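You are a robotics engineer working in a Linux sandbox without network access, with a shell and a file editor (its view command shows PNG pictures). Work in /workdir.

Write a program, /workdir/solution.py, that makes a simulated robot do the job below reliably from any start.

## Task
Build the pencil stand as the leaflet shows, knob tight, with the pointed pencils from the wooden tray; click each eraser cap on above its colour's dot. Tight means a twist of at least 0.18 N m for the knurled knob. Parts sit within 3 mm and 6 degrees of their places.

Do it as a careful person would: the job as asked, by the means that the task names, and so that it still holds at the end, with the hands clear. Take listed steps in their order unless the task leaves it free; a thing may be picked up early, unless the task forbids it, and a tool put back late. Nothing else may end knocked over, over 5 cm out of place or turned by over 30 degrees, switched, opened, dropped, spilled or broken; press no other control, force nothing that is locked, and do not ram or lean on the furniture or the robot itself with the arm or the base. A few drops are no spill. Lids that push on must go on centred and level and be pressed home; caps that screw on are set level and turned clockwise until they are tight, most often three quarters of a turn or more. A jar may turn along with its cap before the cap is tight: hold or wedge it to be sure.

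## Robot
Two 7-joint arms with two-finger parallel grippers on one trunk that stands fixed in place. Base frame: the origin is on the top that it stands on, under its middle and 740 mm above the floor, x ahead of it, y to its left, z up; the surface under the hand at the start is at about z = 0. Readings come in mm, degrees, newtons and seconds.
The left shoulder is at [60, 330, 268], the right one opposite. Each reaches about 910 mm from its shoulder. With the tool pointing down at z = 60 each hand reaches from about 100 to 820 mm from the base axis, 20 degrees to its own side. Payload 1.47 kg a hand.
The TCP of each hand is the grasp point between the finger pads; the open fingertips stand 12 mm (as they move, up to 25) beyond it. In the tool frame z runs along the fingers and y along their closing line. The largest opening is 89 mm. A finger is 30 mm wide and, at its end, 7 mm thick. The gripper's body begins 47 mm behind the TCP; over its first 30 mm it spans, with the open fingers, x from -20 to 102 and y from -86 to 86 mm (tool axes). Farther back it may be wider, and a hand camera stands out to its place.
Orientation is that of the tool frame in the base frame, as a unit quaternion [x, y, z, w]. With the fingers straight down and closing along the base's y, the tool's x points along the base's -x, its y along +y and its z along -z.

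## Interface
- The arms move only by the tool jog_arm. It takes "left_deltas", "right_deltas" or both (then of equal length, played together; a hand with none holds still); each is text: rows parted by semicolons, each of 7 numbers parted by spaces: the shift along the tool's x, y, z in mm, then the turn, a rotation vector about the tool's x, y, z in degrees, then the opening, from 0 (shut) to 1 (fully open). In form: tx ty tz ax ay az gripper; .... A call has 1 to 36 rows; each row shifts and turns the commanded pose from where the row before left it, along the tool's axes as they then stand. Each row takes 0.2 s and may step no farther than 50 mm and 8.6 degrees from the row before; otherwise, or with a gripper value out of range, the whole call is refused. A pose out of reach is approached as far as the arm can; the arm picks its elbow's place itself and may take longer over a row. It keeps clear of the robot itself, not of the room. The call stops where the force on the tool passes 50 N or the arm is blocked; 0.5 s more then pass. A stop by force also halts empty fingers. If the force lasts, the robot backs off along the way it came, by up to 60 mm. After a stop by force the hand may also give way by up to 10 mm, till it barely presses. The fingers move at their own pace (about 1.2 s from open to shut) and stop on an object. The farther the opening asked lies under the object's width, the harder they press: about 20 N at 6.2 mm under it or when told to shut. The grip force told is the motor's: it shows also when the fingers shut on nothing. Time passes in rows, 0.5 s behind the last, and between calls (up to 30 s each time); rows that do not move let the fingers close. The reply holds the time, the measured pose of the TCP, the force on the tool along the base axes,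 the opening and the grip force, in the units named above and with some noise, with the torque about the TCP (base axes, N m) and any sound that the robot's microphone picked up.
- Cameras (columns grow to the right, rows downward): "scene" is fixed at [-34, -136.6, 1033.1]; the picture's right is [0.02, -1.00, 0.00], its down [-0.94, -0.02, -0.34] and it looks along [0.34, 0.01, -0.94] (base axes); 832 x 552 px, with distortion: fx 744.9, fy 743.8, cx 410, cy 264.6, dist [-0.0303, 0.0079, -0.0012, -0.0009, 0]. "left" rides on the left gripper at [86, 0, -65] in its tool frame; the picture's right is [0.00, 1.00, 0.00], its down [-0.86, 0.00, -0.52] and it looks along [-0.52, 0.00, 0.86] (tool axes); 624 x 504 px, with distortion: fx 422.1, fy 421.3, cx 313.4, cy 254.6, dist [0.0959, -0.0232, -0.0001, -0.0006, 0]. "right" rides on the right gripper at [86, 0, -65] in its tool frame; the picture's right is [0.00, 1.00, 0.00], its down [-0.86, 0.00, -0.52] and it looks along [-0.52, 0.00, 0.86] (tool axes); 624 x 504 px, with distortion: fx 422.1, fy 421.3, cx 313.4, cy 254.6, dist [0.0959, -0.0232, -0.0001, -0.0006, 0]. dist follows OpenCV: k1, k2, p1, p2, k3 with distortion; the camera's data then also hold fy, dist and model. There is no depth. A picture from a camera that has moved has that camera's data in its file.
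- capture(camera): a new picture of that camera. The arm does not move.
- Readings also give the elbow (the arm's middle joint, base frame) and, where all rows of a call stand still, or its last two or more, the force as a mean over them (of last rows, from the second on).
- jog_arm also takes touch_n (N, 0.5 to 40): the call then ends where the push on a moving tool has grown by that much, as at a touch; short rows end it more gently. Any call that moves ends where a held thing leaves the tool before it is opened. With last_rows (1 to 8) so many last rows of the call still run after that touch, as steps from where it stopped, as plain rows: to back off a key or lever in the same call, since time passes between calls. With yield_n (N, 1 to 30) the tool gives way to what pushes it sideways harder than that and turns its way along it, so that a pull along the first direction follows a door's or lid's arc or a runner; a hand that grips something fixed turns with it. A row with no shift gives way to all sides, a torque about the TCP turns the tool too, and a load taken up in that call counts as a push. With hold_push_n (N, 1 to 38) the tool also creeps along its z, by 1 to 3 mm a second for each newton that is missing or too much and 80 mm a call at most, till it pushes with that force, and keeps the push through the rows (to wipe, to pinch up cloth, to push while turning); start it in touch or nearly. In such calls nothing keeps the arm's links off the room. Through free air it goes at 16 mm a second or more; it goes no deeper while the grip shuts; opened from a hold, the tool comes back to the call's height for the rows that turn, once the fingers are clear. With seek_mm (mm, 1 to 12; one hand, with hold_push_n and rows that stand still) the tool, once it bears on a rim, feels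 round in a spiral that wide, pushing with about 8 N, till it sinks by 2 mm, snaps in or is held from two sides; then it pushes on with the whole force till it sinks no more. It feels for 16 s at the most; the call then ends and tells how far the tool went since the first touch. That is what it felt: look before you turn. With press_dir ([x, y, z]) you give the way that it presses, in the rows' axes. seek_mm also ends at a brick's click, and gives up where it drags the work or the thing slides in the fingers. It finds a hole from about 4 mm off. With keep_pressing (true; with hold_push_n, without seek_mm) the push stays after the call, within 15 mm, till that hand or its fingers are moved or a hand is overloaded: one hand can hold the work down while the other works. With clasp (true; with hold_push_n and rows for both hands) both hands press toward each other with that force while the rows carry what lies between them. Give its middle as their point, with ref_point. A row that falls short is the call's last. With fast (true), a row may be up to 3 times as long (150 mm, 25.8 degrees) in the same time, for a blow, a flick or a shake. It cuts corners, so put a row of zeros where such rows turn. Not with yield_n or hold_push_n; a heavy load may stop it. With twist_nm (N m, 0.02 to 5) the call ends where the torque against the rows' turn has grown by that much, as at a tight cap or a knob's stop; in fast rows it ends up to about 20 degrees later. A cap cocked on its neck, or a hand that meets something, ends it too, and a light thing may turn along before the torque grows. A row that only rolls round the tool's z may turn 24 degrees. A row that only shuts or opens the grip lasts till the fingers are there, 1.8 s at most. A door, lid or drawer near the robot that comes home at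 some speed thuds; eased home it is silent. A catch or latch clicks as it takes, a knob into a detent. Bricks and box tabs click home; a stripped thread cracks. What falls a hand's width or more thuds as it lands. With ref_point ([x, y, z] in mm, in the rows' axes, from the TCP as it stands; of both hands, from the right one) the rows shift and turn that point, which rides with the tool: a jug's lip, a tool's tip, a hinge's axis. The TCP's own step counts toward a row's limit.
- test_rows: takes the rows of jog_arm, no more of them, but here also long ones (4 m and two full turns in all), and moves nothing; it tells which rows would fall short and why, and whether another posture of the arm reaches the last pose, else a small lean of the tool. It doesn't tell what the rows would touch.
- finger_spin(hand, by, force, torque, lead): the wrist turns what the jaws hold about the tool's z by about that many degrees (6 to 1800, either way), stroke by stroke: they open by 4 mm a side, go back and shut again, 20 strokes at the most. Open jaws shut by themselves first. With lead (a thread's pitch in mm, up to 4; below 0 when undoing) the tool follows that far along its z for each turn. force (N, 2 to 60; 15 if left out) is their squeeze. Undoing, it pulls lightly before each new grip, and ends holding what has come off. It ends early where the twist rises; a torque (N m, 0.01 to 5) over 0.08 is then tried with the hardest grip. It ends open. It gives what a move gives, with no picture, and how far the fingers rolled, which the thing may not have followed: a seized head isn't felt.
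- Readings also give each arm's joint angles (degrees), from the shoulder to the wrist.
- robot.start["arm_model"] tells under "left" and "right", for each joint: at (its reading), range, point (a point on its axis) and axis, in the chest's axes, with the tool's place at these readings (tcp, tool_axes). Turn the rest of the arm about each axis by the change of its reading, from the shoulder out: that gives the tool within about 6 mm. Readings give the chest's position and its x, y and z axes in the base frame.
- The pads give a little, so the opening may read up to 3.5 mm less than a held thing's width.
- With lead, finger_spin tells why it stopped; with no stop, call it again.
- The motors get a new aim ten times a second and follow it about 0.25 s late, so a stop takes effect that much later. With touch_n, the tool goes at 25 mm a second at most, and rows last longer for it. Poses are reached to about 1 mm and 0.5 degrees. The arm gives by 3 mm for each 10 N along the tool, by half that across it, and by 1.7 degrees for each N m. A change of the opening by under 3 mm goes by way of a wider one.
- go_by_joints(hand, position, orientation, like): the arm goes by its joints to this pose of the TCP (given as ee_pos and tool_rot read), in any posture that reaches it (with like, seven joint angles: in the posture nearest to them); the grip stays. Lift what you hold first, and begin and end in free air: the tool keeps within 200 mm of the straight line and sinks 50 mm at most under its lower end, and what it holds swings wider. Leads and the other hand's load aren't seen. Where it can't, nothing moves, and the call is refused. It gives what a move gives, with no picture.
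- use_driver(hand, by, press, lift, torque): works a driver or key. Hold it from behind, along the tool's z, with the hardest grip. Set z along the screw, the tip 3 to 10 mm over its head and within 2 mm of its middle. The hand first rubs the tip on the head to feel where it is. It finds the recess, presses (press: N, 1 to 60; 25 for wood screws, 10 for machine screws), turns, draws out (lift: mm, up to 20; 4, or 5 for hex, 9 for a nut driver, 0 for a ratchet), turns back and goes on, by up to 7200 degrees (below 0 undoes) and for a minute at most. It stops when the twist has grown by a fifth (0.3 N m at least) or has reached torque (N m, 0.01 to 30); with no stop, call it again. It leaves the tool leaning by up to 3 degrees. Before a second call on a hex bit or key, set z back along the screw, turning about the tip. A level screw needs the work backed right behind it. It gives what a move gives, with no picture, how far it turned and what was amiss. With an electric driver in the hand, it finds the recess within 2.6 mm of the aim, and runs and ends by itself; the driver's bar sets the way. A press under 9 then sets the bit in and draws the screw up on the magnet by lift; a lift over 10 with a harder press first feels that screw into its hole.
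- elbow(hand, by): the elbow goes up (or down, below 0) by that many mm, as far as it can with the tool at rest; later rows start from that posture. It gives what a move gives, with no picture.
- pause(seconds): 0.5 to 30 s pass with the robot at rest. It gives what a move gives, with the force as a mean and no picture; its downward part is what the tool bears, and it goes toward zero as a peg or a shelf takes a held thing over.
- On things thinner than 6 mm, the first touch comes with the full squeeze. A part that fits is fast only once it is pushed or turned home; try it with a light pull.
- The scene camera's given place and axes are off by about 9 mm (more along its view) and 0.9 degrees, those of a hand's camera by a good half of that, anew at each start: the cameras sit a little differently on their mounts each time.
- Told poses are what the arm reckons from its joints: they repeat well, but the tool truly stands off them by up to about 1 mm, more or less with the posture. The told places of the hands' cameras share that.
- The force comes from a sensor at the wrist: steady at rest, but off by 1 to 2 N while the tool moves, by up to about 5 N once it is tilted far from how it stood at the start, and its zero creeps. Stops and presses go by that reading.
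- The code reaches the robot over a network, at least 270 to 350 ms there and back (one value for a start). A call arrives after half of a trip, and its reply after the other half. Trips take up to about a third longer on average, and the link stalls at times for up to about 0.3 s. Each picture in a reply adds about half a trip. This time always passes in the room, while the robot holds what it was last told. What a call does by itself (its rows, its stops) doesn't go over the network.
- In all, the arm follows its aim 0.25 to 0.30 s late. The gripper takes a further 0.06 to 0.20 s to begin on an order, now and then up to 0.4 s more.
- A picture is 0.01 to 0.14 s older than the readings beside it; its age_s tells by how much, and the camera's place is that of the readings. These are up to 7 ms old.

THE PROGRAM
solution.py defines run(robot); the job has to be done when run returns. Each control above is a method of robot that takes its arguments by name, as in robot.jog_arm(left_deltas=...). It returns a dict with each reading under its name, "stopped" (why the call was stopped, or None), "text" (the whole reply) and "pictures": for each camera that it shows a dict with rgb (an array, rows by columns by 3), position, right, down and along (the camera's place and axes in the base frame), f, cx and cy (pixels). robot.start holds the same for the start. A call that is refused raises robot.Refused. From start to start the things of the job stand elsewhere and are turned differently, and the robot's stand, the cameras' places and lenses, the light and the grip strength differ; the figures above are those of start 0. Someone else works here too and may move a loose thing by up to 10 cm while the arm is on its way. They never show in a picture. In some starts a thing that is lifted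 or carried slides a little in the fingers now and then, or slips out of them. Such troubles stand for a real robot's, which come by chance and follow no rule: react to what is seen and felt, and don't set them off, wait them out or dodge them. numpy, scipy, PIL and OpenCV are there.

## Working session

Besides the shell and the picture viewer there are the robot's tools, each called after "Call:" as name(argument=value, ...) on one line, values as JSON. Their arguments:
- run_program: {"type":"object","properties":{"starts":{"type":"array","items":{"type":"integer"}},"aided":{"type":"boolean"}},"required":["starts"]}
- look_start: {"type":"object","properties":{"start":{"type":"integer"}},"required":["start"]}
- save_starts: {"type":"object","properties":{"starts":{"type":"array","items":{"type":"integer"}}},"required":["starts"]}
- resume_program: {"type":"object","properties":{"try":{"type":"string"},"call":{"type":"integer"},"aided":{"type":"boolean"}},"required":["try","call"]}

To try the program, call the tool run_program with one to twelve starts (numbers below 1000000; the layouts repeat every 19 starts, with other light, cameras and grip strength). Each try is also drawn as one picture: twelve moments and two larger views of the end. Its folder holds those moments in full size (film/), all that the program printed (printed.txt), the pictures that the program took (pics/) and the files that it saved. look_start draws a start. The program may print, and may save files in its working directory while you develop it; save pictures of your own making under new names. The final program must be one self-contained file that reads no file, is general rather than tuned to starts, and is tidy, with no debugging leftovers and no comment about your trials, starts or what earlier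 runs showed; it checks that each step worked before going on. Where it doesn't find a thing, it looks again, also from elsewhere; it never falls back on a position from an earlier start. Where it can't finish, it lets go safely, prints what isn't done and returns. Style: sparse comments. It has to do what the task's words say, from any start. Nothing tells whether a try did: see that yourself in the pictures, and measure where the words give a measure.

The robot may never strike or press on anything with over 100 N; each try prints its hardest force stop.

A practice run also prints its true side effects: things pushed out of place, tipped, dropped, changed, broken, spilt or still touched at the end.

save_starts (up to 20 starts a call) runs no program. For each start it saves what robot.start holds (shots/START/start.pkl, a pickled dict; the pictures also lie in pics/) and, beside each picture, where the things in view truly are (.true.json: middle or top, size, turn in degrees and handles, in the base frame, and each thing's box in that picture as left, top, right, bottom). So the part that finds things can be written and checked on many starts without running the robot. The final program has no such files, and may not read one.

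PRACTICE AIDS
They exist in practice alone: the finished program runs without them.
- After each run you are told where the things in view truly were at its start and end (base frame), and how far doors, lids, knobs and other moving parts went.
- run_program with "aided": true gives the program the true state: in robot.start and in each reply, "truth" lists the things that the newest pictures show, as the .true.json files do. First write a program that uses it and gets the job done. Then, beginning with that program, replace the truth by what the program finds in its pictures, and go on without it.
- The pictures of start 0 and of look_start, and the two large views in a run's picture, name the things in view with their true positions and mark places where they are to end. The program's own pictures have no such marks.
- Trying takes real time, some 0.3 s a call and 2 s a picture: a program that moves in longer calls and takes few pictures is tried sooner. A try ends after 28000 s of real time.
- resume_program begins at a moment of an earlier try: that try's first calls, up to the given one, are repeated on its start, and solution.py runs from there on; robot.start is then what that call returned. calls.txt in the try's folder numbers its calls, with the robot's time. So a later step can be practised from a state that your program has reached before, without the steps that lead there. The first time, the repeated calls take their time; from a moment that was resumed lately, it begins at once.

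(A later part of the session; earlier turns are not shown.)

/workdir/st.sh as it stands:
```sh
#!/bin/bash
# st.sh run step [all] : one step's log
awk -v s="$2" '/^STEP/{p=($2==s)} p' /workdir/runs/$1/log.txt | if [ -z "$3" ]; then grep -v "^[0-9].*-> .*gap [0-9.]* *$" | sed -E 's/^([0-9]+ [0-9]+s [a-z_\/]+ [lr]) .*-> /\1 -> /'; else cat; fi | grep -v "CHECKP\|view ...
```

```bash
cd /workdir && python3 sm.py '054*' && ./st.sh 054_start19022 15
```

```text
054_start19020 ['1308'] [1: inspectx2 surveyx1] [14: thud DROPPED topx2 inspectx2 grippedx2 surveyx1] [15: topx2] [16: topx2] [17: topx2] [18: topx2] [19: topx2] => FINISHED real 1827 cpu 118 
054_start19022 ['1646'] [1: inspectx2] [8: topx2] [11: sunkx3] [14: topx2] [15: Trouble: Trouble: topx2 inspectx14] [16: topx2] [17: topx2] [18: topx2] [19: topx2] => FINISHED real 1930 cpu 138 UNDONE ['orange cap']
054_start19030 ['1265'] [4: loweredx6] [12: topx2] [14: topx2] [15: topx2] [16: topx2] [17: topx2] [18: DROPPED topx2 inspectx2 grippedx2 surveyx1] [19: topx3] => FINISHED real 1736 cpu 105 
054_start19031 ['1246'] [3: inspectx2 surveyx1] [7: PUT_DOWN inspectx2 grippedx2] [8: topx2] [9: sunkx4] [14: topx3] [15: topx2] [16: topx2] [17: topx2] [18: topx2] [19: topx2] => FINISHED real 1744 cpu 107 
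054_start19033 ['1166'] [14: topx2] [15: topx2] [16: topx2] [17: topx2] [18: topx2] [19: topx2] => FINISHED real 1620 cpu 100 
054_start19034 ['1367'] [8: sunkx3] [10: sunkx6] [11: sunkx5 topx2] [14: topx2] [15: topx2] [16: topx2] [17: topx2] [18: topx2] [19: topx2] => FINISHED real 1828 cpu 103 
054_start19036 ['1400'] [2: inspectx3 grippedx2] [8: topx2] [10: topx2] [11: REFUSED topx2] [14: topx2] [15: topx2] [16: topx2] [17: topx2] [18: topx2] [19: topx2] => FINISHED real 1801 cpu 110 
054_start19037 ['1289'] [7: loweredx3] [14: relay PUT_DOWN topx2 inspectx2 grippedx2] [15: topx2 inspectx2] [16: topx3] [17: topx2] [18: topx2] [19: topx2] => FINISHED real 1763 cpu 105 
054_start19038 ['1339'] [1: loweredx2] [3: loweredx5] [10: sunkx3] [12: topx2] [13: sunkx3] [14: topx2] [15: topx2] [16: PUT_DOWN topx2 inspectx2 grippedx2] [17: topx2] [18: topx2] [19: topx2 checkx2] => FINISHED real 1729 cpu 97 
054_start19040 ['1357'] [3: inspectx2 surveyx1] [14: topx2] [15: topx2] [16: topx2] [17: relay PUT_DOWN topx2 inspectx2 grippedx2] [18: topx2] [19: topx2] => FINISHED real 1807 cpu 113 
054_start19048 ['1342'] [10: sunkx3] [12: topx2] [13: sunkx3] [14: topx2] [15: topx2] [16: topx2] [17: topx2] [18: topx2] [19: topx2] => FINISHED real 1741 cpu 100 
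054_start19067 ['1426'] [14: topx2] [15: topx2] [16: topx2] [17: topx2 checkx2] [18: topx2] [19: PUT_DOWN topx2 inspectx2 grippedx2] => FINISHED real 1869 cpu 109 
STEP 15 orange cap real 1532 cpu 88
 # top 0.79 0.84 [2.65 0.56 184. ] 19.49 0.4
 # sight orange cap 1 0.82 (([456.61, 322.95, 0. ]), 0.0)
 # refined orange cap [456.5 323.04 13.25] 46.48 0.0 0.98
 # plan ('left', 'Seat', 7.1)
 # sight orange cap 2 0.81 (([456.66, 323.2 , 0. ]), 0.0)
 # refined orange cap [456.79 323.34 13.55] 48.18 0.0 0.98
488 1068s grip/slide l -> [457.3, 322.9, 35.8] F [0.0, 0.4, 0.5] Tz 0.0 gap 27.6 stopped in row 11 (left hand): TOUCH
 # sight orange cap 1 0.78 (([456.46, 323.01, 0. ]), 0.0)
 # refined orange cap [456.94 322.95 13.5 ] 52.28 0.0 0.96
 # plan ('left', 'Seat', 21.0)
 # sight orange cap 2 0.82 (([456.36, 323.2 , 0. ]), 0.0)
 # refined orange cap [456.61 323.11 13.11] 50.3 0.0 0.96
502 1092s grip/slide l -> [456.9, 323.3, 35.6] F [0.5, 0.1, 0.0] Tz 0.01 gap 27.1 stopped in row 10 (left hand): TOUCH
 # sight orange cap 1 0.82 (([457.02, 322.62, 0. ]), 0.0)
 # refined orange cap [456.27 323.39 13.47] 48.4 0.0 0.87
 # plan ('left', 'Seat', 35.5)
 # sight orange cap 2 0.77 (([456.5 , 323.62, 0. ]), 0.0)
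 # refined orange cap [456.39 323.32 13.35] 49.11 0.0 0.87
514 1113s grip/slide l -> [456.6, 322.7, 35.7] F [-0.3, 0.5, -0.1] Tz 0.0 gap 28.1 stopped in row 9 (left hand): TOUCH
 # sight orange cap 1 0.82 (([455.95, 323.78, 0. ]), 0.0)
 # refined orange cap [455.93 324.14 12.94] 47.71 0.0 0.96
 # plan ('right', 'Seat', 33.3)
 # sight orange cap 2 0.86 (([456.18, 324.39, 0. ]), 0.0)
 # refined orange cap [456.01 324.15 12.89] 48.53 0.0 0.92
532 1149s grip/slide r -> [458.6, 317.3, 38.3] F [1.2, 0.5, 1.8] Tz 0.06 gap 28.1 stopped in row 10 (right hand): TOUCH
 # sight orange cap 1 0.68 (([456.32, 324.46, 0. ]), 0.0)
 # refined orange cap [455.13 324.37 13.35] 48.62 0.0 0.79
 # plan ('right', 'Seat', 47.3)
 # sight orange cap 2 0.75 (([456.61, 324.31, 0. ]), 0.0)
 # refined orange cap [456.66 324.43 12.73] 47.82 0.0 0.79
547 1178s grip/slide r -> [459.1, 317.9, 38.2] F [1.2, 0.6, 1.6] Tz 0.05 gap 27.6 stopped in row 11 (right hand): TOUCH
 # sight orange cap 1 0.86 (([456.2 , 323.07, 0. ]), 0.0)
 # refined orange cap [456.48 323.88 13.42] 48.95 0.0 0.98
 # plan ('left', 'Seat', 49.9)
 # sight orange cap 2 0.87 (([456.69, 323.25, 0. ]), 0.0)
 # refined orange cap [456.58 322.98 12.95] 47.27 0.0 0.98
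565 1217s grip/slide l -> [457.3, 323.3, 35.8] F [-0.2, 0.2, 0.3] Tz 0.02 gap 28.1 stopped in row 10 (left hand): TOUCH
 # sight orange cap 1 0.75 (([456.99, 323.39, 0. ]), 0.0)
 # refined orange cap [456.57 322.87 13.16] 48.6 0.0 0.87
 # plan ('left', 'Seat', 62.1)
 # sight orange cap 2 0.74 (([456.23, 323.38, 0. ]), 0.0)
 # refined orange cap [456.65 323.05 13.56] 49.14 0.0 0.85
577 1242s grip/slide l -> [461.1, 317.6, 35.7] F [-0.3, 0.3, 0.5] Tz 0.01 gap 27.6 stopped in row 11 (left hand): TOUCH
Traceback (most recent call last):
 File "solution.py", line 2014, in logged
 try: step(*a)
 ~~~~^^^^
 File "solution.py", line 1884, in click_cap
 self.mount(kind, Seat(self, place, spins, CAP_DEPTH, [f"{kind.tone} pencil"], 12.0 * (spins % 180 != 0)), insert)
 ~~~~~~~~~~^^^^^^^^^^^^^^^^^^^^^^^^^^^^^^^^^^^^^^^^^^^^^^^^^^^^^^^^^^^^^^^^^^^^^^^^^^^^^^^^^^^^^^^^^^^^^^^^^^^^^^^
 File "solution.py", line 1662, in mount
 plan = self.take(kind, seat)
 File "solution.py", line 1606, in take
 raise Trouble(f"the {kind.name} couldn't be gripped")
<run_path>.Trouble: the orange cap couldn't be gripped
 # top 0.74 0.87 [2.2 0.24 184. ] 21.77 0.47
 # sight orange cap 1 0.84 (([456.35, 322.75, 0. ]), 0.0)
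 # refined orange cap [456.18 323.39 13.55] 47.89 0.0 1.0
 # plan ('left', 'Seat', 77.6)
 # sight orange cap 2 0.84 (([456.37, 322.74, 0. ]), 0.0)
 # refined orange cap [456.24 323.47 13.56] 48.43 0.0 1.0
597 1276s grip/slide l -> [456.8, 323.0, 35.8] F [-0.3, 0.3, 0.2] Tz 0.01 gap 18.4 stopped in row 10 (left hand): TOUCH
 # sight orange cap 1 0.83 (([456.86, 323.17, 0. ]), 0.0)
 # refined orange cap [456.24 323.12 13.47] 49.14 0.0 0.96
 # plan ('left', 'Seat', 87.4)
 # sight orange cap 2 0.83 (([456.44, 323.32, 0. ]), 0.0)
 # refined orange cap [456.19 323.26 13.45] 47.91 0.0 0.88
608 1294s grip/slide l -> [456.7, 322.9, 35.4] F [0.1, 0.3, 0.2] Tz 0.0 gap 27.6 stopped in row 11 (left hand): TOUCH
 # sight orange cap 1 0.84 (([456.81, 322.97, 0. ]), 0.0)
 # refined orange cap [456.74 323.32 13.34] 47.75 0.0 0.96
 # plan ('left', 'Seat', 101.6)
 # sight orange cap 2 0.84 (([456.96, 323.55, 0. ]), 0.0)
 # refined orange cap [456.85 323.3 13.26] 46.82 0.0 0.96
620 1315s grip/slide l -> [457.4, 323.0, 35.9] F [-0.1, 0.7, 0.5] Tz 0.01 gap 18.9 stopped in row 9 (left hand): TOUCH
 # sight orange cap 1 0.82 (([456.55, 322.99, 0. ]), 0.0)
 # refined orange cap [456.68 323.34 13.3 ] 47.92 0.0 0.98
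 # plan ('left', 'Seat', 114.9)
 # sight orange cap 2 0.82 (([456.01, 322.67, 0. ]), 0.0)
 # refined orange cap [456.23 322.92 12.81] 48.35 0.0 0.98
633 1338s grip/slide l -> [456.5, 323.2, 36.0] F [-0.3, 0.4, -0.1] Tz 0.01 gap 18.4 stopped in row 9 (left hand): TOUCH
 # sight orange cap 1 0.62 (([456.44, 324.91, 0. ]), 0.0)
 # refined orange cap [455.28 324.37 13.24] 48.68 0.0 0.78
 # plan ('right', 'Seat', 118.9)
 # sight orange cap 2 0.76 (([456.31, 324.52, 0. ]), 0.0)
 # refined orange cap [456.13 324.34 12.78] 49.35 0.0 0.74
650 1373s grip/slide r -> [458.6, 317.9, 38.4] F [0.8, 0.9, 1.8] Tz 0.05 gap 28.1 stopped in row 11 (right hand): TOUCH
 # sight orange cap 1 0.61 (([456.39, 324.6 , 0. ]), 0.0)
 # refined orange cap [456.34 324.36 12.94] 49.49 0.0 0.83
 # plan ('right', 'Seat', 130.7)
 # sight orange cap 2 0.69 (([456.22, 324.24, 0. ]), 0.0)
 # refined orange cap [456.46 324.36 12.89] 49.31 0.0 0.83
665 1404s grip/slide r -> [458.9, 317.7, 38.2] F [1.1, 0.9, 1.4] Tz 0.06 gap 27.6 stopped in row 10 (right hand): TOUCH
 # sight orange cap 1 0.84 (([456.18, 322.25, 0. ]), 0.0)
 # refined orange cap [456.48 323.34 13.32] 49.87 0.0 1.0
 # plan ('left', 'Seat', 138.2)
 # sight orange cap 2 0.84 (([456.87, 322.97, 0. ]), 0.0)
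 # refined orange cap [456.6 322.92 12.93] 46.47 0.0 0.95
683 1442s grip/slide l -> [456.9, 322.7, 39.4] F [0.1, 0.2, -0.2] Tz 0.01 gap 27.6 stopped in row 10 (left hand): TOUCH
Traceback (most recent call last):
 File "solution.py", line 2014, in logged
 try: step(*a)
 ~~~~^^^^
 File "solution.py", line 1884, in click_cap
 self.mount(kind, Seat(self, place, spins, CAP_DEPTH, [f"{kind.tone} pencil"], 12.0 * (spins % 180 != 0)), insert)
 ~~~~~~~~~~^^^^^^^^^^^^^^^^^^^^^^^^^^^^^^^^^^^^^^^^^^^^^^^^^^^^^^^^^^^^^^^^^^^^^^^^^^^^^^^^^^^^^^^^^^^^^^^^^^^^^^^
 File "solution.py", line 1662, in mount
 plan = self.take(kind, seat)
 File "solution.py", line 1606, in take
 raise Trouble(f"the {kind.name} couldn't be gripped")
<run_path>.Trouble: the orange cap couldn't be gripped
```

```bash
cd /workdir && wc -l src/*.py && cat src/a_head.py src/b_arm.py
```

```text
  109 src/a_head.py
  149 src/b_arm.py
  197 src/c_hand.py
  281 src/d_view.py
  227 src/e_parts.py
  360 src/g_cell.py
  317 src/h_grip.py
  295 src/j_job.py
 1935 total
"""Builds the pencil stand. Lengths are in mm and angles in degrees, in the base frame."""
from contextlib import suppress
from functools import lru_cache

import cv2
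import numpy as np
from scipy.optimize import least_squares
from scipy.sparse.csgraph import dijkstra
from scipy.spatial.transform import Rotation

UP = np.array([0.0, 0.0, 1.0])
FULL_GAP = 88.8
CAMERA_PLACE, CAMERA_PITCH = np.array([86.0, 0.0, -65.0]), 31.2
CAMERA_AXES = Rotation.from_euler("zy", [90, -CAMERA_PITCH], degrees=True).as_matrix()


class Trouble(Exception):
    """A step can't go on as planned."""


class Blocked(Trouble):
    """The arm doesn't get to a pose."""


class Dropped(Trouble):
    """The held part has left the fingers."""


def vec(*values):
    return np.array(values, float)


def unit(v):
    return v / (np.linalg.norm(v, axis=-1, keepdims=True) + 1e-12)


def wrap(angle, period=360.0):
    return (angle + period / 2) % period - period / 2


def towards(angle):
    a = np.radians(angle)
    return np.stack([np.cos(a), np.sin(a), 0 * a], -1)


def bearing(v):
    return np.degrees(np.arctan2(v[..., 1], v[..., 0]))


def grid(*ranges):
    return np.array(np.meshgrid(*ranges), float).reshape(len(ranges), -1)


def at_height(p, z):
    return vec(p[0], p[1], z)


def turned(rotvec):
    return Rotation.from_rotvec(rotvec, degrees=True).as_matrix()


def rotvec_of(matrix):
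    return Rotation.from_matrix(matrix).as_rotvec(degrees=True)


def tool_axes(heading, lean=0.0):
    """The camera stands towards the heading; the fingers lean that way from straight down."""
    heading, lean = np.broadcast_arrays(np.asarray(heading, float), np.radians(lean))
    ahead, sin, cos = towards(heading), np.sin(lean)[..., None], np.cos(lean)[..., None]
    x, z = ahead * cos + UP * sin, ahead * sin - UP * cos
    return np.stack([x, np.cross(z, x), z], -1)


class Pose:
    """A place with its axes as columns, or an array of such."""

    def __init__(self, p, axes=np.eye(3)):
        self.p, self.axes = np.array(p, float), axes

    @classmethod
    def upright(cls, p, yaw=0.0):
        return cls(p, turned(np.multiply.outer(yaw, UP)))

    @property
    def yaw(self):
        return bearing(self.axes[..., 0])

    @property
    def tilt(self):
        return np.degrees(np.arccos(np.clip(self.axes[..., 2, 2], -1, 1)))

    def __call__(self, points):
        return self.p + points @ self.axes.T

    def __mul__(self, inner):
        return Pose(self.p + (self.axes @ inner.p[..., None])[..., 0], self.axes @ inner.axes)

    def __getitem__(self, k):
        return Pose(np.broadcast_to(self.p, self.axes.shape[:-1])[k], self.axes[k])

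    def inverse(self):
        back = np.swapaxes(self.axes, -1, -2)
        return Pose(-(back @ self.p[..., None])[..., 0], back)

    def raised(self, by):
        return Pose(self.p + by * UP, self.axes)

    def nudged(self, delta):
        return Pose(self.p + delta[:3], turned(delta[3:]) @ self.axes)


# ---------------------------------------------------------------- kinematics

class Chain:
    """Forward and inverse kinematics of one arm, on batches of postures."""

    def __init__(self, start, side):
        model = start["arm_model"][side]
        chest, axes = np.array(start["chest position"]), np.array(start["chest axes"])
        self.zero = np.array(model["at"], float)
        self.low, self.high = np.array(model["range"], float).T
        self.points = chest + np.array(model["point"]) @ axes
        self.axes = unit(np.array(model["axis"]) @ axes)
        self.tcp = chest + np.array(model["tcp"]) @ axes
        self.tool = Rotation.from_matrix((np.array(model["tool_axes"]) @ axes).T).as_matrix()
        self.shoulder = self.points[0]
        self.sense = np.sign(self.axes[0, 2])
        self.skew = np.cross(np.eye(3), self.axes[:, None])

    def forward(self, q):
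        """Joint points, joint axes, the TCP and the tool's axes."""
        delta = np.radians(np.atleast_2d(q) - self.zero)[..., None, None]
        rot, shift = np.tile(np.eye(3), (len(delta), 1, 1)), np.zeros((len(delta), 3))
        points, axes = [], []
        for i, k in enumerate(self.skew):
            points.append(rot @ self.points[i] + shift)
            axes.append(rot @ self.axes[i])
            rot = rot @ (np.eye(3) + np.sin(delta[:, i]) * k + (1 - np.cos(delta[:, i])) * (k @ k))
            shift = points[-1] - rot @ self.points[i]
        return np.stack(points, 1), np.stack(axes, 1), rot @ self.tcp + shift, rot @ self.tool

    def seed(self, p, axes):
        wrist = p - 247 * axes[..., 2] - self.shoulder
        azimuth = bearing(wrist)
        heading = bearing(axes[..., 1]) + 90
        q = np.tile(vec(0, -10, 0, 115, 0, 70, 0), (len(p), 1))
        q[:, 0] = self.sense * azimuth
        q[:, 6] = self.sense * wrap(azimuth - heading)
        return q

    def pose(self, q):
        return Pose(*self.forward(q)[2:])

    def solve(self, poses, seed=None):
        """Elbow-up postures for the poses, and which of them reach."""
        p, axes = poses.p.reshape(-1, 3), poses.axes.reshape(-1, 3, 3)
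        count = max(len(p), len(axes))
        p, axes = np.broadcast_to(p, (count, 3)), np.broadcast_to(axes, (count, 3, 3))
        q = self.seed(p, axes) if seed is None else np.array(np.broadcast_to(seed, (count, 7)))
        free = [0, 1, 3, 4, 5, 6]
        for _ in range(30):
            points, joint_axes, tcp, tool = self.forward(q)
            error = np.hstack([(p - tcp) / 300, np.radians(rotvec_of(axes @ tool.transpose(0, 2, 1)))])
            jac = np.concatenate([np.cross(joint_axes, tcp[:, None] - points) / 300, joint_axes], 2)[:, free]
            step = np.linalg.solve(jac @ jac.transpose(0, 2, 1) + 2e-3 * np.eye(6), jac @ error[..., None])[..., 0]
            step = np.degrees(step)
            q[:, free] += step / np.maximum(1, np.abs(step).max(1, keepdims=True) / 20)
            if seed is None:
                q[:, 6] = wrap(q[:, 6])
            if np.abs(step).max() < 0.02:
                break
        return q, np.abs(error).max(1) < 0.004

    def ease(self, q):
        """How far a posture is from joint limits and singular ones; below 0 it won't do."""
        limits = np.minimum(q - self.low, self.high - q) - vec(8, 8, 8, 3, 8, 8, 6)
        return np.minimum.reduce([limits.min(1), q[:, 3] - 36, q[:, 5] - 10])

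    def column(self):
        return np.array([[(*self.shoulder[:2], z, 62) for z in (30, 90, 150, 210)]])

    def bodies(self, q, gap, load=None):
        """Spheres round the links and round the hand with its load, as x, y, z, radius."""
        points, _, tcp, tool = self.forward(q)
        shoulder, elbow, wrist = points[:, 1], points[:, 3], points[:, 5]
        top = tcp - 247 * tool[..., 2]
        links = [shoulder + (elbow - shoulder) * t for t in (0.0, 0.35, 0.7, 1.0)]
        links += [elbow + (wrist - elbow) * t for t in (0.2, 0.4, 0.6, 0.8, 1.0)]
        links += [top, top + 45 * tool[..., 2]]
        radii = vec(70, 68, 66, 66, 62, 70, 76, 76, 72, 52, 48)
        links = np.dstack([np.stack(links, 1), np.tile(radii, (len(tcp), 1))])
        local = hand_spheres(gap) if load is None else np.vstack([hand_spheres(gap), load])
        return links, carried(local, tcp, tool)


def carried(spheres, places, axes):
    return np.dstack([places[:, None] + spheres[:, :3] @ axes.transpose(0, 2, 1), np.tile(spheres[:, 3], (len(places), 1))])


def fingertip(gap):
    """How far the fingertips stand beyond the TCP."""
    return np.interp(gap, [0, 18, 31, 44, 67, 89], [24.3, 24.8, 24.3, 23, 19, 12])


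def hand_spheres(gap):
    end, half = fingertip(gap), gap / 2
    spheres = [(0, 0, -160, 46), (86, 0, -68, 24), (66, 0, -90, 13), (48, 0, -104, 13)]
    for side in (-1, 1):
        spheres += [(3, side * 17, -122, 40), (4, side * 22, -90, 34)]
        spheres += [(x, side * y, -60, 14) for x in (-7, 17) for y in (12, 38)]
        spheres += [(0, side * (half + 24), end - 70, 20), (0, side * (half + 12), end - 46, 13)]
        spheres += [(x, side * (half + y), end - 1, 1) for x in (-14, 14) for y in (1, 6)]
        spheres += [(x, side * (half + 3.5), end - 3.5, 3.5) for x in (-11.5, -4, 4, 11.5)]
        spheres += [(x, side * (half + 5), end - 11, 5) for x in (-10, 0, 10)]
        spheres += [(x, side * (half + 7), end - z, 7) for x in (-8, 8) for z in (20, 32)]
    return np.array(spheres, float)


class Room:
    """What the arms keep clear of: the table, upright cylinders and boxes."""

    def __init__(self):
        self.cylinders = {}
        self.boxes = {}

    def put(self, name, p, radius, top):
        self.cylinders[name] = vec(p[0], p[1], radius, top)

    def put_box(self, name, pose, half):
        self.boxes[name] = pose, half

    def drop(self, name):
        self.cylinders.pop(name, None)
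        self.boxes.pop(name, None)

    def distance(self, spheres, skip=(), floor=None):
        """With floor, the fingers may come right down to the things that are no higher than that."""
        centres, radii = spheres[..., :3], spheres[..., 3]
        gaps = centres[..., 2] if floor is None else np.where(radii > 8, centres[..., 2] - floor, 1e3)
        lowest = -1 if floor is None else floor + 0.5
        for name, (x, y, radius, top) in self.cylinders.items():
            if name not in skip and top > lowest:
                side, above = np.hypot(centres[..., 0] - x, centres[..., 1] - y) - radius, centres[..., 2] - top
                gaps = np.minimum(gaps, outside(np.stack([side, above], -1)))
        for name, (pose, half) in self.boxes.items():
            if name not in skip and pose.p[2] + np.abs(pose.axes[2]) @ half > lowest:
                gaps = np.minimum(gaps, outside(np.abs((centres - pose.p) @ pose.axes) - half))
        return (gaps - radii).min(-1)


def outside(excess):
    """The signed distance from a body whose faces are exceeded by that much."""
    return np.linalg.norm(np.maximum(excess, 0), axis=-1) + np.minimum(excess.max(-1), 0)


def sphere_gap(a, b):
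    return np.min([(np.linalg.norm(a[..., :3] - ball[..., None, :3], axis=-1) - a[..., 3]).min(-1) - ball[..., 3]
                   for ball in np.moveaxis(b, -2, 0)], 0)
```

```bash
cd /workdir && cat src/c_hand.py src/h_grip.py
```

```text
# ---------------------------------------------------------------- moving

class Hand:
    """One arm with its gripper and camera. aim is the commanded pose, now the measured one."""

    def __init__(self, robot, side, room):
        self.robot, self.side, self.room = robot, side, room
        self.chain = Chain(robot.start, side)
        self.other = self.parking = self.base = None
        self.holding = self.held = self.grip_gap = self.lay = None
        self.parked = self.snapped = False
        self.opening = FULL_GAP
        self.mount, self.setbacks, self.trail, self.random = np.zeros(7), [], [], np.random.default_rng(0)
        self.read(robot.start)
        self.aim = self.now

    def read(self, reply):
        self.now = Pose(reply[self.side + "_ee_pos"], Rotation.from_quat(reply[self.side + "_tool_rot"]).as_matrix())
        self.q = np.array(reply[self.side + "_joint angles"], float)
        self.gap = reply[self.side + "_finger_gap"]
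        self.stopped = reply.get("stopped") or ""
        self.snapped |= "snap" in reply.get("text", "")
        if self.holding and (self.gap < self.grip_gap - min(4, self.grip_gap / 2) or "left the tool" in self.stopped):
            self.aim = self.now
            raise Dropped(f"the {self.holding.name} slipped out")
        return reply

    def load(self):
        if self.holding is None:
            return None
        spheres = self.holding.spheres()
        return np.c_[self.held(spheres[:, :3]), spheres[:, 3]]

    def clearance(self, q, other_q, skip=(), gap=None, load=None, floor=None):
        """The least distance to the room, and to the robot beyond a margin."""
        links, tool = self.chain.bodies(q, self.gap if gap is None else gap, load)
        other = np.concatenate([*self.other.chain.bodies(other_q, FULL_GAP), self.other.chain.column()], 1)
        other = other[:, other[0, :, 3] > 15]
        return np.minimum.reduce([
            self.room.distance(tool, [*skip, self.side], floor),
            self.room.distance(links[:, 2:], [self.side]) - 10,
            sphere_gap(tool, links[:, :5]) - 4,
            sphere_gap(np.concatenate([tool, links[:, 7:]], 1), self.chain.column()) - 4,
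            sphere_gap(np.concatenate([tool, links], 1), other) - 58])

    def postures(self, poses, **options):
        """Postures for the poses, with their ease and their clearance; the other arm gives way if it is empty."""
        q, reached = self.chain.solve(poses)
        ease, clear = np.where(reached, self.chain.ease(q), -99), np.full(len(q), -99.0)
        if (ease > -5).any():
            clear[ease > -5] = self.clearance(q[ease > -5], self.other.q if self.other.holding else self.other.parking, **options)
        return q, ease, clear

    def dislike(self, poses):
        """A cost for each pose that is near to those at which the hand has failed."""
        cost = np.zeros(poses.axes.shape[:-2])
        for setback in self.setbacks:
            alike = (poses.axes * setback.axes).sum((-1, -2)) > 2.75
            cost += (np.linalg.norm(poses.p - setback.p, axis=-1) < 75) * (12 + 60 * alike)
        return cost

    def detours(self, ends):
        """Postures above the two ends, those passed lately, and others scattered between them."""
        poses = self.chain.pose(np.repeat(ends, 60, 0))
        rises = self.random.uniform(15, 280, (120, 1))
        shifts = rises * (UP + self.random.normal(0, 0.4, (120, 3)) * (np.arange(120) % 3 > 0)[:, None])
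        above, reached = self.chain.solve(Pose(poses.p + shifts, poses.axes), np.repeat(ends, 60, 0))
        known = np.vstack([above[reached], self.parking, *self.trail[-16:]])
        mixed = np.vstack([ends, known])[self.random.integers(len(known) + 2, size=(2, 240))]
        share, scatter = self.random.random((2, 240, 1))
        between = mixed[0] * share + mixed[1] * (1 - share) + scatter * self.random.normal(0, (25, 25, 0, 25, 20, 30, 40), (240, 7))
        q = np.vstack([known, between])
        return q[self.chain.ease(q) > -5]

    def route(self, goal, berth):
        """Postures to pass on a way to the goal that keeps that far from things, except near its ends."""
        def margins(q):
            away = np.linalg.norm(self.chain.pose(q).p[:, None] - places, axis=2) + np.abs(q[:, None] - ends).max(2)
            return self.clearance(q, self.other.q, load=load) - np.minimum((away / 4 + spare).min(1) - 3, berth)

        @lru_cache(None)
        def passable(a, b):
            way = np.linspace(nodes[a], nodes[b], 3 + int(np.abs(nodes[b] - nodes[a]).max() / 2))
            return margins(way[1::5]).min() >= 0 and margins(way).min() >= 0

        nodes = ends = np.array([self.q, goal])
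        load = self.load()
        places, spare = self.chain.pose(ends).p, self.clearance(ends, self.other.q, load=load)
        if passable(0, 1):
            return [goal]
        nodes = self.detours(ends)
        nodes = np.vstack([ends, nodes[margins(nodes) > 0]])
        lengths = np.linalg.norm((nodes[:, None] - nodes) * vec(1.5, 1.5, 1, 1, 0.7, 0.7, 0.4), axis=2) + 20
        doubt = np.zeros(len(nodes))
        for failures in range(250):
            # As ways fail, short hops are preferred more and more.
            costs = lengths ** (1 + min(failures / 40, 1.5)) * (1 + doubt)
            before, way = dijkstra(costs, indices=1, return_predecessors=True)[1], [0]
            while way[-1] > 1 or len(way) == 1:
                way.append(before[way[-1]])
            if way[-1] < 0:
                break
            blocked = next(([a, b] for a, b in zip(way, way[1:]) if not passable(a, b)), None)
            if not blocked:
                for middle in way[1:-1]:
                    k = way.index(middle)
                    if passable(way[k - 1], way[k + 1]):
                        way.remove(middle)
                return list(nodes[way[1:]])
            lengths[blocked, blocked[::-1]] = np.inf
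            doubt[blocked] += 0.1
        return None

    def go(self, pose, q=None):
        """Moves by the joints on a clear way; if it is stopped, it tries a wider one."""
        if q is None:
            (q,), (ease,), _ = self.postures(pose)
            if ease < -4:
                raise Blocked(f"the {self.side} arm can't reach {np.round(pose.p)}")
        self.parked = False
        for berths in ((18, 10, 4, -4), (55, 35)):
            stops = next(filter(None, (self.route(q, berth) for berth in berths)), None)
            if stops and all(self.swing(stop, pose if stop is stops[-1] else None) for stop in stops):
                return
        self.setbacks.append(pose)
        raise Blocked(f"the {self.side} arm finds no way to {np.round(pose.p)}")

    def swing(self, q, pose=None):
        """A long move strays from the even way, so it goes in stages, the shorter the nearer it comes to things."""
        clear = self.clearance(np.linspace(self.q, q, 20), self.other.q, load=self.load()).min()
        longest = np.minimum((60, 80, 80, 80, 80, 80, 360), 55 + 1.5 * max(clear, 0))
        count = int((np.abs(q - self.q) / longest).max()) + 1
        *stages, last = np.linspace(self.q, q, count + 1)[1:]
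        return all(self.reach(like) for like in stages) and self.reach(last, pose)

    def reach(self, like, pose=None):
        pose = pose or self.chain.pose(like)[0]
        try:
            self.read(self.robot.go_by_joints(hand=self.side, position=pose.p.tolist(), like=like.tolist(),
                                              orientation=Rotation.from_matrix(pose.axes).as_quat().tolist()))
            arrived = not self.stopped and np.linalg.norm(self.now.p - pose.p) < 8
        except self.robot.Refused:
            way = self.chain.pose(np.linspace(self.q, like, 2 + int(np.abs(like - self.q).max() / 15)))
            arrived = all(self.slide(stop) for stop in [*way[1:-1], pose])
        self.aim = pose if arrived else self.now
        self.trail.append(self.q)
        return arrived

    def jog(self, rows, **options):
        text = "; ".join(" ".join(f"{v:.4f}" for v in [*row, self.opening / FULL_GAP]) for row in rows)
        return self.read(self.robot.jog_arm(**{self.side + "_deltas": text}, **options))

    def slide(self, pose, step=25.0, **options):
        """Moves straight; tells whether it got there without a stop."""
        shift, turn = pose.p - self.aim.p, rotvec_of(self.aim.axes.T @ pose.axes)
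        count = int(np.ceil(max(np.linalg.norm(shift) / step, np.linalg.norm(turn) / 8, 1)))
        for first in range(0, count, 36):
            rows = []
            for _ in range(min(36, count - first)):
                rows.append([*(self.aim.axes.T @ shift / count), *(turn / count)])
                self.aim = Pose(self.aim.p + shift / count, self.aim.axes @ turned(turn / count))
            if self.jog(rows, **options)["stopped"] or np.linalg.norm(self.now.p - self.aim.p) > 8:
                self.aim = self.now
                return False
        return True

    def circle(self, radius):
        """Swings out by the radius and spirals back in."""
        spiral = np.r_[0, radius / 2, np.linspace(radius, 0.5, 34), 0][:, None] * towards(np.arange(37) * 40)
        shifts = np.diff(spiral, axis=0) @ self.aim.axes
        if self.jog(np.c_[shifts, 0 * shifts])["stopped"]:
            self.aim = self.now

    def press(self, force, seconds=1.2):
        """Pushes straight down with that force."""
        self.jog([np.zeros(6)] * round(seconds * 5), hold_push_n=force, press_dir=(-self.aim.axes[2]).tolist())
        self.aim = self.now

    def part(self):
        return self.now * self.held

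    def set_fingers(self, opening):
        if abs(opening - self.opening) > 0.5:
            self.opening = float(np.clip(opening, 0, FULL_GAP))
            self.jog([np.zeros(6)] * 2)

    def look(self):
        self.read(self.robot.pause(seconds=0.5))
        return View(self.robot.capture(camera=self.side)["pictures"][self.side], self)


def viewpoints(target, distance, heading, pitch):
    """Tool poses from which the camera looks at the target, pitched that far from straight down."""
    axes = tool_axes(heading, CAMERA_PITCH - np.asarray(pitch, float))
    return Pose(target - (axes @ CAMERA_AXES[:, 2]) * np.asarray(distance, float)[..., None] - axes @ CAMERA_PLACE, axes)


# ---------------------------------------------------------------- taking parts

HOVER = 58.0
ANY_LEAN = 0, -20, 20, -35, 35, -50, 50


def grasps(kind, pose, floor, leans, endwise):
    """Tool poses for gripping the part, how wide it is there, and a cost for each pose."""
    low, high = kind.band
    point, rim, slope = pose(UP * (low + high) / 2), 4, np.eye(3)
    if pose.tilt < 20:
        width, depth, slope = kind.width, (high - low) / 2, turned(pose.tilt * unit(np.cross(UP, pose.axes[:, 2])))
        turn, lean, aside, shy = grid(np.arange(0, 360, 180 if kind is SIGN else 15), leans, (0, -7, 7), (0, 0.45))
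        heading, cost = pose.yaw + turn, np.abs(lean - leans[0]) / 2
        if kind in CAPS:
            cost += np.abs(wrap(turn - 90, 180)) / 15
    elif kind is PENCIL and point[2] < 20:
        turn, lean, aside, shy, along = grid((0, 180), (0, -12, 12, -23, 23), 0, 0, (0, -42, 42))
        point, width, depth = kind.middle(pose) + np.outer(along, pose.axes[:, 2]), kind.width, 2.5
        heading, cost = bearing(pose.axes[:, 2]) + turn, np.abs(lean) / 2 + np.abs(along) / 10
    else:
        width, way = 2 * kind.radius, unit(at_height(pose.axes[:, 2], 0))
        if endwise:
            ends = (pose(kind.shape.vertices) - kind.middle(pose)) @ way
            point, width = kind.middle(pose) + way * (ends.min() + ends.max()) / 2, np.ptp(ends)
        depth, rim = min(point[2] - floor - 1.5, 7), 1
        turn, lean, aside, shy = grid((0, 180), (-35, -25, -12, 0, 12, 25, 35, 45, 55), (0, -4, 4, -9, 9, -13, 13), 0)
        heading, cost = bearing(way) + turn + 90 * endwise, 15.0 * (np.abs(aside) > 9)
    sin, cos, depth = np.abs(np.sin(np.radians(lean))), np.cos(np.radians(lean)), depth * (1 - shy)
    inward = np.clip(0.45 * depth / (sin + 1e-6), 4.5, 15) + aside
    beyond = (depth - inward * sin) / cos
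    local = np.c_[(inward - 15) * np.where(lean < 0, -1, 1), 0 * lean, fingertip(width) - beyond]
    tools = Pose(point, slope @ tool_axes(heading, lean)) * Pose(-local)
    good = (inward > rim) & (beyond > 0.5)
    return tools[good], width, (cost + np.abs(aside) + 25 * shy)[good]


class Seat:
    """A place on the stand, with the turns that a part may have there; it enters from that far above.

    If square, the tool's axis must be the part's.
    """

    def __init__(self, cell, place, spins, entry, skip=(), costs=0.0, square=False):
        self.cell, self.place, self.spins, self.square = cell, place, np.array(spins, float), square
        self.costs, self.rise = costs + 0 * self.spins, entry + 26
        self.skip, self.floor = ["unseen", "base", "discs", *skip], None

    def poses(self, hand):
        return self.cell.base_for(hand) * Pose.upright(np.tile(self.place, (len(self.spins), 1)), self.spins), self.costs


class Clearing:
    """Free places on the table where a part may rest with these axes, turned any way."""

    square, rise, skip, floor = False, HOVER, ["unseen"], 0.0

    def __init__(self, cell, kind, axes):
        rest = kind.rest(axes)
        x, y, yaw = grid(np.arange(170, 500, 25), cell.base.p[1] + np.arange(-200, 330, 25), np.arange(0, 360, 30))
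        poses = Pose.upright(np.c_[x, y, 0 * x], yaw) * rest
        points = poses.p[:, None] + poses.axes[:, None, :, 2] * np.linspace(0, kind.height, 9)[:, None]
        skip = ["unseen", kind.name, kind.name + " hub"]
        free = cell.room.distance(points @ np.diag((1, 1, 0, 0))[:3], skip, floor=0) - kind.radius
        costs = np.maximum(70 - free, 0) / 2 + np.hypot(x - 330, y) / 25
        best = [k for k in np.argsort(costs)[:96] if free[k] > 3]
        self.goals, self.costs = poses[best], costs[best]

    def poses(self, hand):
        inward = unit(at_height(hand.chain.shoulder, 0) - self.goals.p)
        return self.goals, self.costs - 8 * (self.goals.axes[:, :, 2] * inward).sum(1)


class Notch:
    """The place in the tray from which the last pencil was taken."""

    square, rise, skip, floor = False, HOVER, ["unseen", "pencils", "tray"], 0.0

    def __init__(self, cell):
        self.pencil = cell.notch

    def poses(self, hand):
        if not self.pencil:
            return None, np.zeros(0)
        both = Pose([(0, 0, 0), PENCIL.height * UP], turned([(0, 0, 0), (180, 0, 0)]))
        return self.pencil * both, vec(0, 3)


class Plan:
    """How a hand takes a part, and the seat and the pose in which it is to end."""

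    def __init__(self, cost, hand, tool, width, opening, seat, goal):
        self.cost, self.hand, self.tool, self.width, self.opening = cost, hand, tool, width, opening
        self.seat, self.goal = seat, goal


class Picker(Cell):
    """Finds, takes and puts down parts."""

    def rate(self, hand, tools, rise, **options):
        """A cost for the hand's standing at each pose and that far above it; infinite where it can't."""
        _, first, same = np.unique(np.round(np.c_[tools.p, 50 * tools.axes.reshape(-1, 9)]), axis=0,
                                   return_index=True, return_inverse=True)
        q, ease, clear = hand.postures(tools[first], **options)
        good = (ease > 0) & (clear > 0)
        if good.any():
            above, reached = hand.chain.solve(tools[first][good].raised(rise), q[good])
            ease[good] = np.where(reached, np.minimum(ease[good], hand.chain.ease(above)), -99)
        cost = np.maximum(20 - ease, 0) / 2 + 2 * np.maximum(6 - clear, 0) ** 1.5 + np.maximum(15 - clear, 0) / 3
        cost += np.abs(q[:, 6]) / 60 + np.abs(q[:, 4]) / 15 + hand.dislike(tools[first])
        return np.where((ease > 0) & (clear > 0), cost, np.inf)[same.ravel()]

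    def choose(self, kind, pose, seat, hands, endwise=False):
        floor = max((z for z in self.levels(pose.p) if z < kind.middle(pose)[2]), default=0.0)
        tools, width, costs = grasps(kind, pose, floor, kind.leans if isinstance(seat, Seat) else ANY_LEAN, endwise)
        if not len(costs) or (kind is PENCIL and kind.middle(pose)[2] < 20 and isinstance(seat, Seat)):
            return None
        if seat.square:
            grips = pose.inverse() * tools
            costs[(grips.tilt < 179) | (np.hypot(*grips.p[:, :2].T) > 0.5)] = np.inf
        best, skip = None, [kind.name, kind.name + " hub", "unseen", "pencils"]
        costs += 10 * np.maximum(2 - self.room.distance(carried(hand_spheres(width), tools.p, tools.axes), skip, floor), 0)
        for hand in hands:
            rates = [self.rate(hand, tools, HOVER, gap=width + spare, skip=skip, floor=floor) + extra
                     for spare, extra in ((15, 0), (6, 6))]
            picks = costs + np.min(rates, 0)
            order = [k for k in np.argsort(picks)[:60] if np.isfinite(picks[k])]
            goals, extra = seat.poses(hand)
            if not order or not len(extra):
                continue
            i, j = grid(order, range(len(extra))).astype(int)
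            ends = goals[j] * (pose.inverse() * tools[i])
            options = dict(skip=[*seat.skip, kind.name, kind.name + " hub"], floor=seat.floor)
            total = picks[i] + extra[j] + self.rate(hand, ends, seat.rise, gap=width + 8, **options) + 4 * hand.parked
            k = total.argmin()
            if total[k] < (best.cost if best else np.inf):
                opening = width + (15 if rates[0][i[k]] <= rates[1][i[k]] else 6)
                best = Plan(total[k], hand, tools[i[k]], width, opening, seat, goals[j[k]])
        return best

    def plan(self, kind, pose, seat, hands):
        """A way to the seat, else to a place from which the part may be taken better."""
        plan = self.choose(kind, pose, seat, hands)
        if not plan or plan.cost > 25:
            plan = self.choose(kind, pose, seat, self.hands)
        if kind is PENCIL:
            plan = plan or self.choose(kind, pose, Notch(self), self.hands)
        else:
            for axes, endwise in ((np.eye(3), False), (pose.axes, False), (pose.axes, True)):
                plan = plan or self.choose(kind, pose, Clearing(self, kind, axes), self.hands, endwise)
        note("plan", plan and (plan.hand.side, type(plan.seat).__name__, round(plan.cost, 1)))
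        return plan

    def sight(self, views, kind, near):
        """The part's pose if the pictures show it near the expected one, standing or fallen."""
        middle, fallen = kind.middle(near), near.tilt > 20
        if kind is PENCIL:
            return next((pose for pose in self.pointed_pencils(views[-1]) if np.linalg.norm(kind.middle(pose) - middle) < 14), None)
        score, pose = self.recognise(views, kind, middle, 14, fallen)
        if score < 0.75 or fallen:
            other = self.recognise(views, kind, middle, 14, not fallen)
            score, pose = other if other[0] > score + 0.12 * (len(views) < 2) else (score, pose)
        note("sight", kind.name, len(views), score, pose and (pose.p, pose.tilt))
        if kind.radius > 50 and 0.15 < score < 0.7:
            return propped(views, kind, pose) or (pose if score > 0.42 else None)
        return pose if score > 0.42 else None

    def refine(self, views, kind, pose):
        spin = 8 if kind.period or pose.tilt > 20 else 0
        rise = 0 if kind is PENCIL and pose.p[2] < 20 else 0.4 * len(views) ** 2
        roll = 8 if kind in CAPS and pose.tilt > 20 and len(views) > 1 else 0
        pose, support = fit(views, kind.shape, pose, (3, 3, rise, roll, roll, spin), reaches=(6, 3, 2))
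        note("refined", kind.name, kind.middle(pose), pose.yaw, pose.tilt, support); truth("", kind, pose)
        return pose if support > 0.3 else None

    def inspect(self, kind, pose, plan):
        """Looks at the part closely, from another side than that of the planned grip; if need be, from a second one."""
        middle = kind.middle(pose)
        tools = [view.tool for view in self.doubts(kind, middle)] + ([plan.tool] if plan else [])
        hand = plan.hand if plan else self.nearest(middle)
        distance, period = (260, 180) if kind is PENCIL else (170 + 1.5 * kind.radius, 360)
        self.use(hand).set_fingers(FULL_GAP)
        for pitch in (14, 20) if kind is PENCIL else (42, 28):
            self.views.append(self.look_at(hand, middle, distance, pitch, unlike=tools, period=period))
            seen = self.sight(self.views[-1:], kind, pose)
            if seen:
                self.traces[kind] = kind.middle(seen)
                return self.refine(self.views[-1:], kind, seen) or seen
            if not self.views[-1].at(self.views[-1].mask(kind.tone), kind.shape.cover(self.views[-1], pose, 0)).any():
                break
            tools.append(self.views[-1].tool)
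        return None

    def hover(self, kind, pose, seat, hand):
        """Plans a grip and takes a picture from above it; without one, it looks whether the peg board has moved."""
        self.put(kind, pose)
        plan = self.plan(kind, pose, seat, [hand])
        if plan:
            self.use(plan.hand).set_fingers(plan.opening)
            plan.hand.go(plan.tool.raised(HOVER))
            self.views.append(plan.hand.look())
        else:
            self.views.append(self.look_at(hand, pose.p, 330, 14, unlike=[self.views[-1].tool]))
            self.spot_board(self.views[-1:])
        return plan

    def approach(self, kind, seat):
        """Brings a hand over the part, looking at it from two sides; gives the plan and the part's pose."""
        for _ in range(8):
            pose = self.locate(kind)
            seen = self.inspect(kind, pose, self.choose(kind, pose, seat, self.hands))
            first = self.views[-1]
            for _ in range(3 if seen else 0):
                plan = self.hover(kind, seen, seat, first.hand)
                views = [first, self.views[-1]]
                again = kind.falls and self.sight(views, kind, seen)
                if again and not kind.lies_alike(again, seen):
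                    seen = self.refine(views, kind, again) or again
                elif plan:
                    exact = self.refine(views, kind, seen)
                    if not exact or np.linalg.norm(kind.middle(exact) - kind.middle(seen)) > 5:
                        break
                    self.put(kind, exact)
                    turn = rotvec_of(exact.axes @ seen.axes.T)[2]
                    plan.tool = Pose.upright(kind.middle(exact), turn) * Pose(-kind.middle(seen)) * plan.tool
                    return plan, exact
            self.lose(kind, kind.middle(pose))
            self.stale[kind] -= 1
        raise Trouble(f"no hand can take the {kind.name}")

    def grip(self, plan, kind, pose):
        """Goes down from above the part and closes on it; tells whether the hand holds it."""
        hand = plan.hand
        clear = max(kind.height if pose.tilt < 20 else 0, 12) + 4
        flat = kind is PENCIL and pose.p[2] < 20
        arrived = hand.slide(plan.tool.raised(clear)) and hand.slide(plan.tool.raised(-4 * flat), step=3, touch_n=5 - 2 * flat)
        if arrived or np.linalg.norm(hand.now.p - plan.tool.p) < (3 if flat else 1.5):
            hand.set_fingers(0)
            note("gripped", hand.gap, plan.width, hand.now.p - plan.tool.p)
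            if -min(4, plan.width / 2) < hand.gap - plan.width < 2:
                hand.holding, hand.grip_gap, hand.lay = kind, hand.gap, pose.axes if pose.tilt > 20 else np.eye(3)
                hand.held = Pose((hand.now.inverse() * pose).p * (1, 0, 1), (plan.tool.inverse() * pose).axes)
                self.remove(kind)
                if kind is PENCIL:
                    self.taken.append((kind.middle(pose), len(self.views)))
                    if not flat and abs(pose.axes[:, 2] @ self.tray.axes[:, 1]) < 0.02:
                        self.notch = pose
                return True
            hand.set_fingers(plan.opening)
        hand.setbacks.append(plan.tool)
        hand.slide(plan.tool.raised(HOVER))
        return False

    def steady(self, view):
        """Whether the picture shows the held part where it was in the fingers."""
        hand, kind = view.hand, view.hand.holding
        if kind is PENCIL:
            truth("held", kind, hand.part(), hand)
            return True
        part, vertices = hand.part(), kind.shape.vertices
        pose, support = fit([view], kind.shape, part, (3, 1, 3, 1, 4, 1 if kind.period else 0),
                            reaches=(10, 5, 2.5, 2), frame=hand.now.axes)
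        shifts = np.linalg.norm(view.project(pose(vertices)) - view.project(part(vertices)), axis=1)
        shift = np.mean(shifts / [view.scale(p) for p in part(vertices)])
        note("in hand", (hand.now.inverse() * pose).p - hand.held.p, "shift", shift, "support", support, hand.gap)
        truth("held", kind, hand.part(), hand)
        return shift < 2 and support > 0.3

    def take(self, kind, seat):
        """Takes the part in a grip that suits the seat, and gives the plan for that."""
        for _ in range(7):
            try:
                plan, pose = self.approach(kind, seat)
            except Blocked:
                continue
            if self.grip(plan, kind, pose):
                plan.hand.slide(plan.tool.raised(HOVER))
                if self.steady(plan.hand.look()) and plan.seat is seat:
                    return plan
                self.put_down(plan.hand, None if plan.seat is seat else plan.goal)
        raise Trouble(f"the {kind.name} couldn't be gripped")

    def free_place(self, hand):
        """A pose in which the hand can set down what it holds."""
        for place in [Notch(self)] * (hand.holding is PENCIL) + [Clearing(self, hand.holding, hand.lay)]:
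            goals, costs = place.poses(hand)
            if len(costs):
                costs = costs + self.rate(hand, goals * hand.held.inverse(), HOVER, gap=hand.gap + 8, skip=place.skip, floor=-2)
            if np.isfinite(costs).any():
                return goals[costs.argmin()]
        raise Trouble(f"there is no room to put the {hand.holding.name} down")

    def put_down(self, hand, goal=None):
        """Sets the held part down, at a free place unless one is given."""
        kind = hand.holding
        for _ in range(4):
            goal = goal or self.free_place(hand)
            tool = goal * hand.held.inverse()
            note("PUT DOWN", kind.middle(goal), goal.tilt)
            try:
                hand.go(tool.raised(HOVER))
            except Blocked:
                goal = None
                continue
            hand.slide(tool.raised(-1 if kind is PENCIL else -3), step=3, touch_n=3)
            self.release(hand, HOVER)
            self.stale[kind] = len(self.views)
            self.put(kind, goal)
            return
        raise Trouble(f"there is no way to put the {kind.name} down")

    def release(self, hand, rise):
        hand.holding = None
        hand.set_fingers(hand.gap + 8)
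        hand.slide(hand.aim.raised(rise))
```

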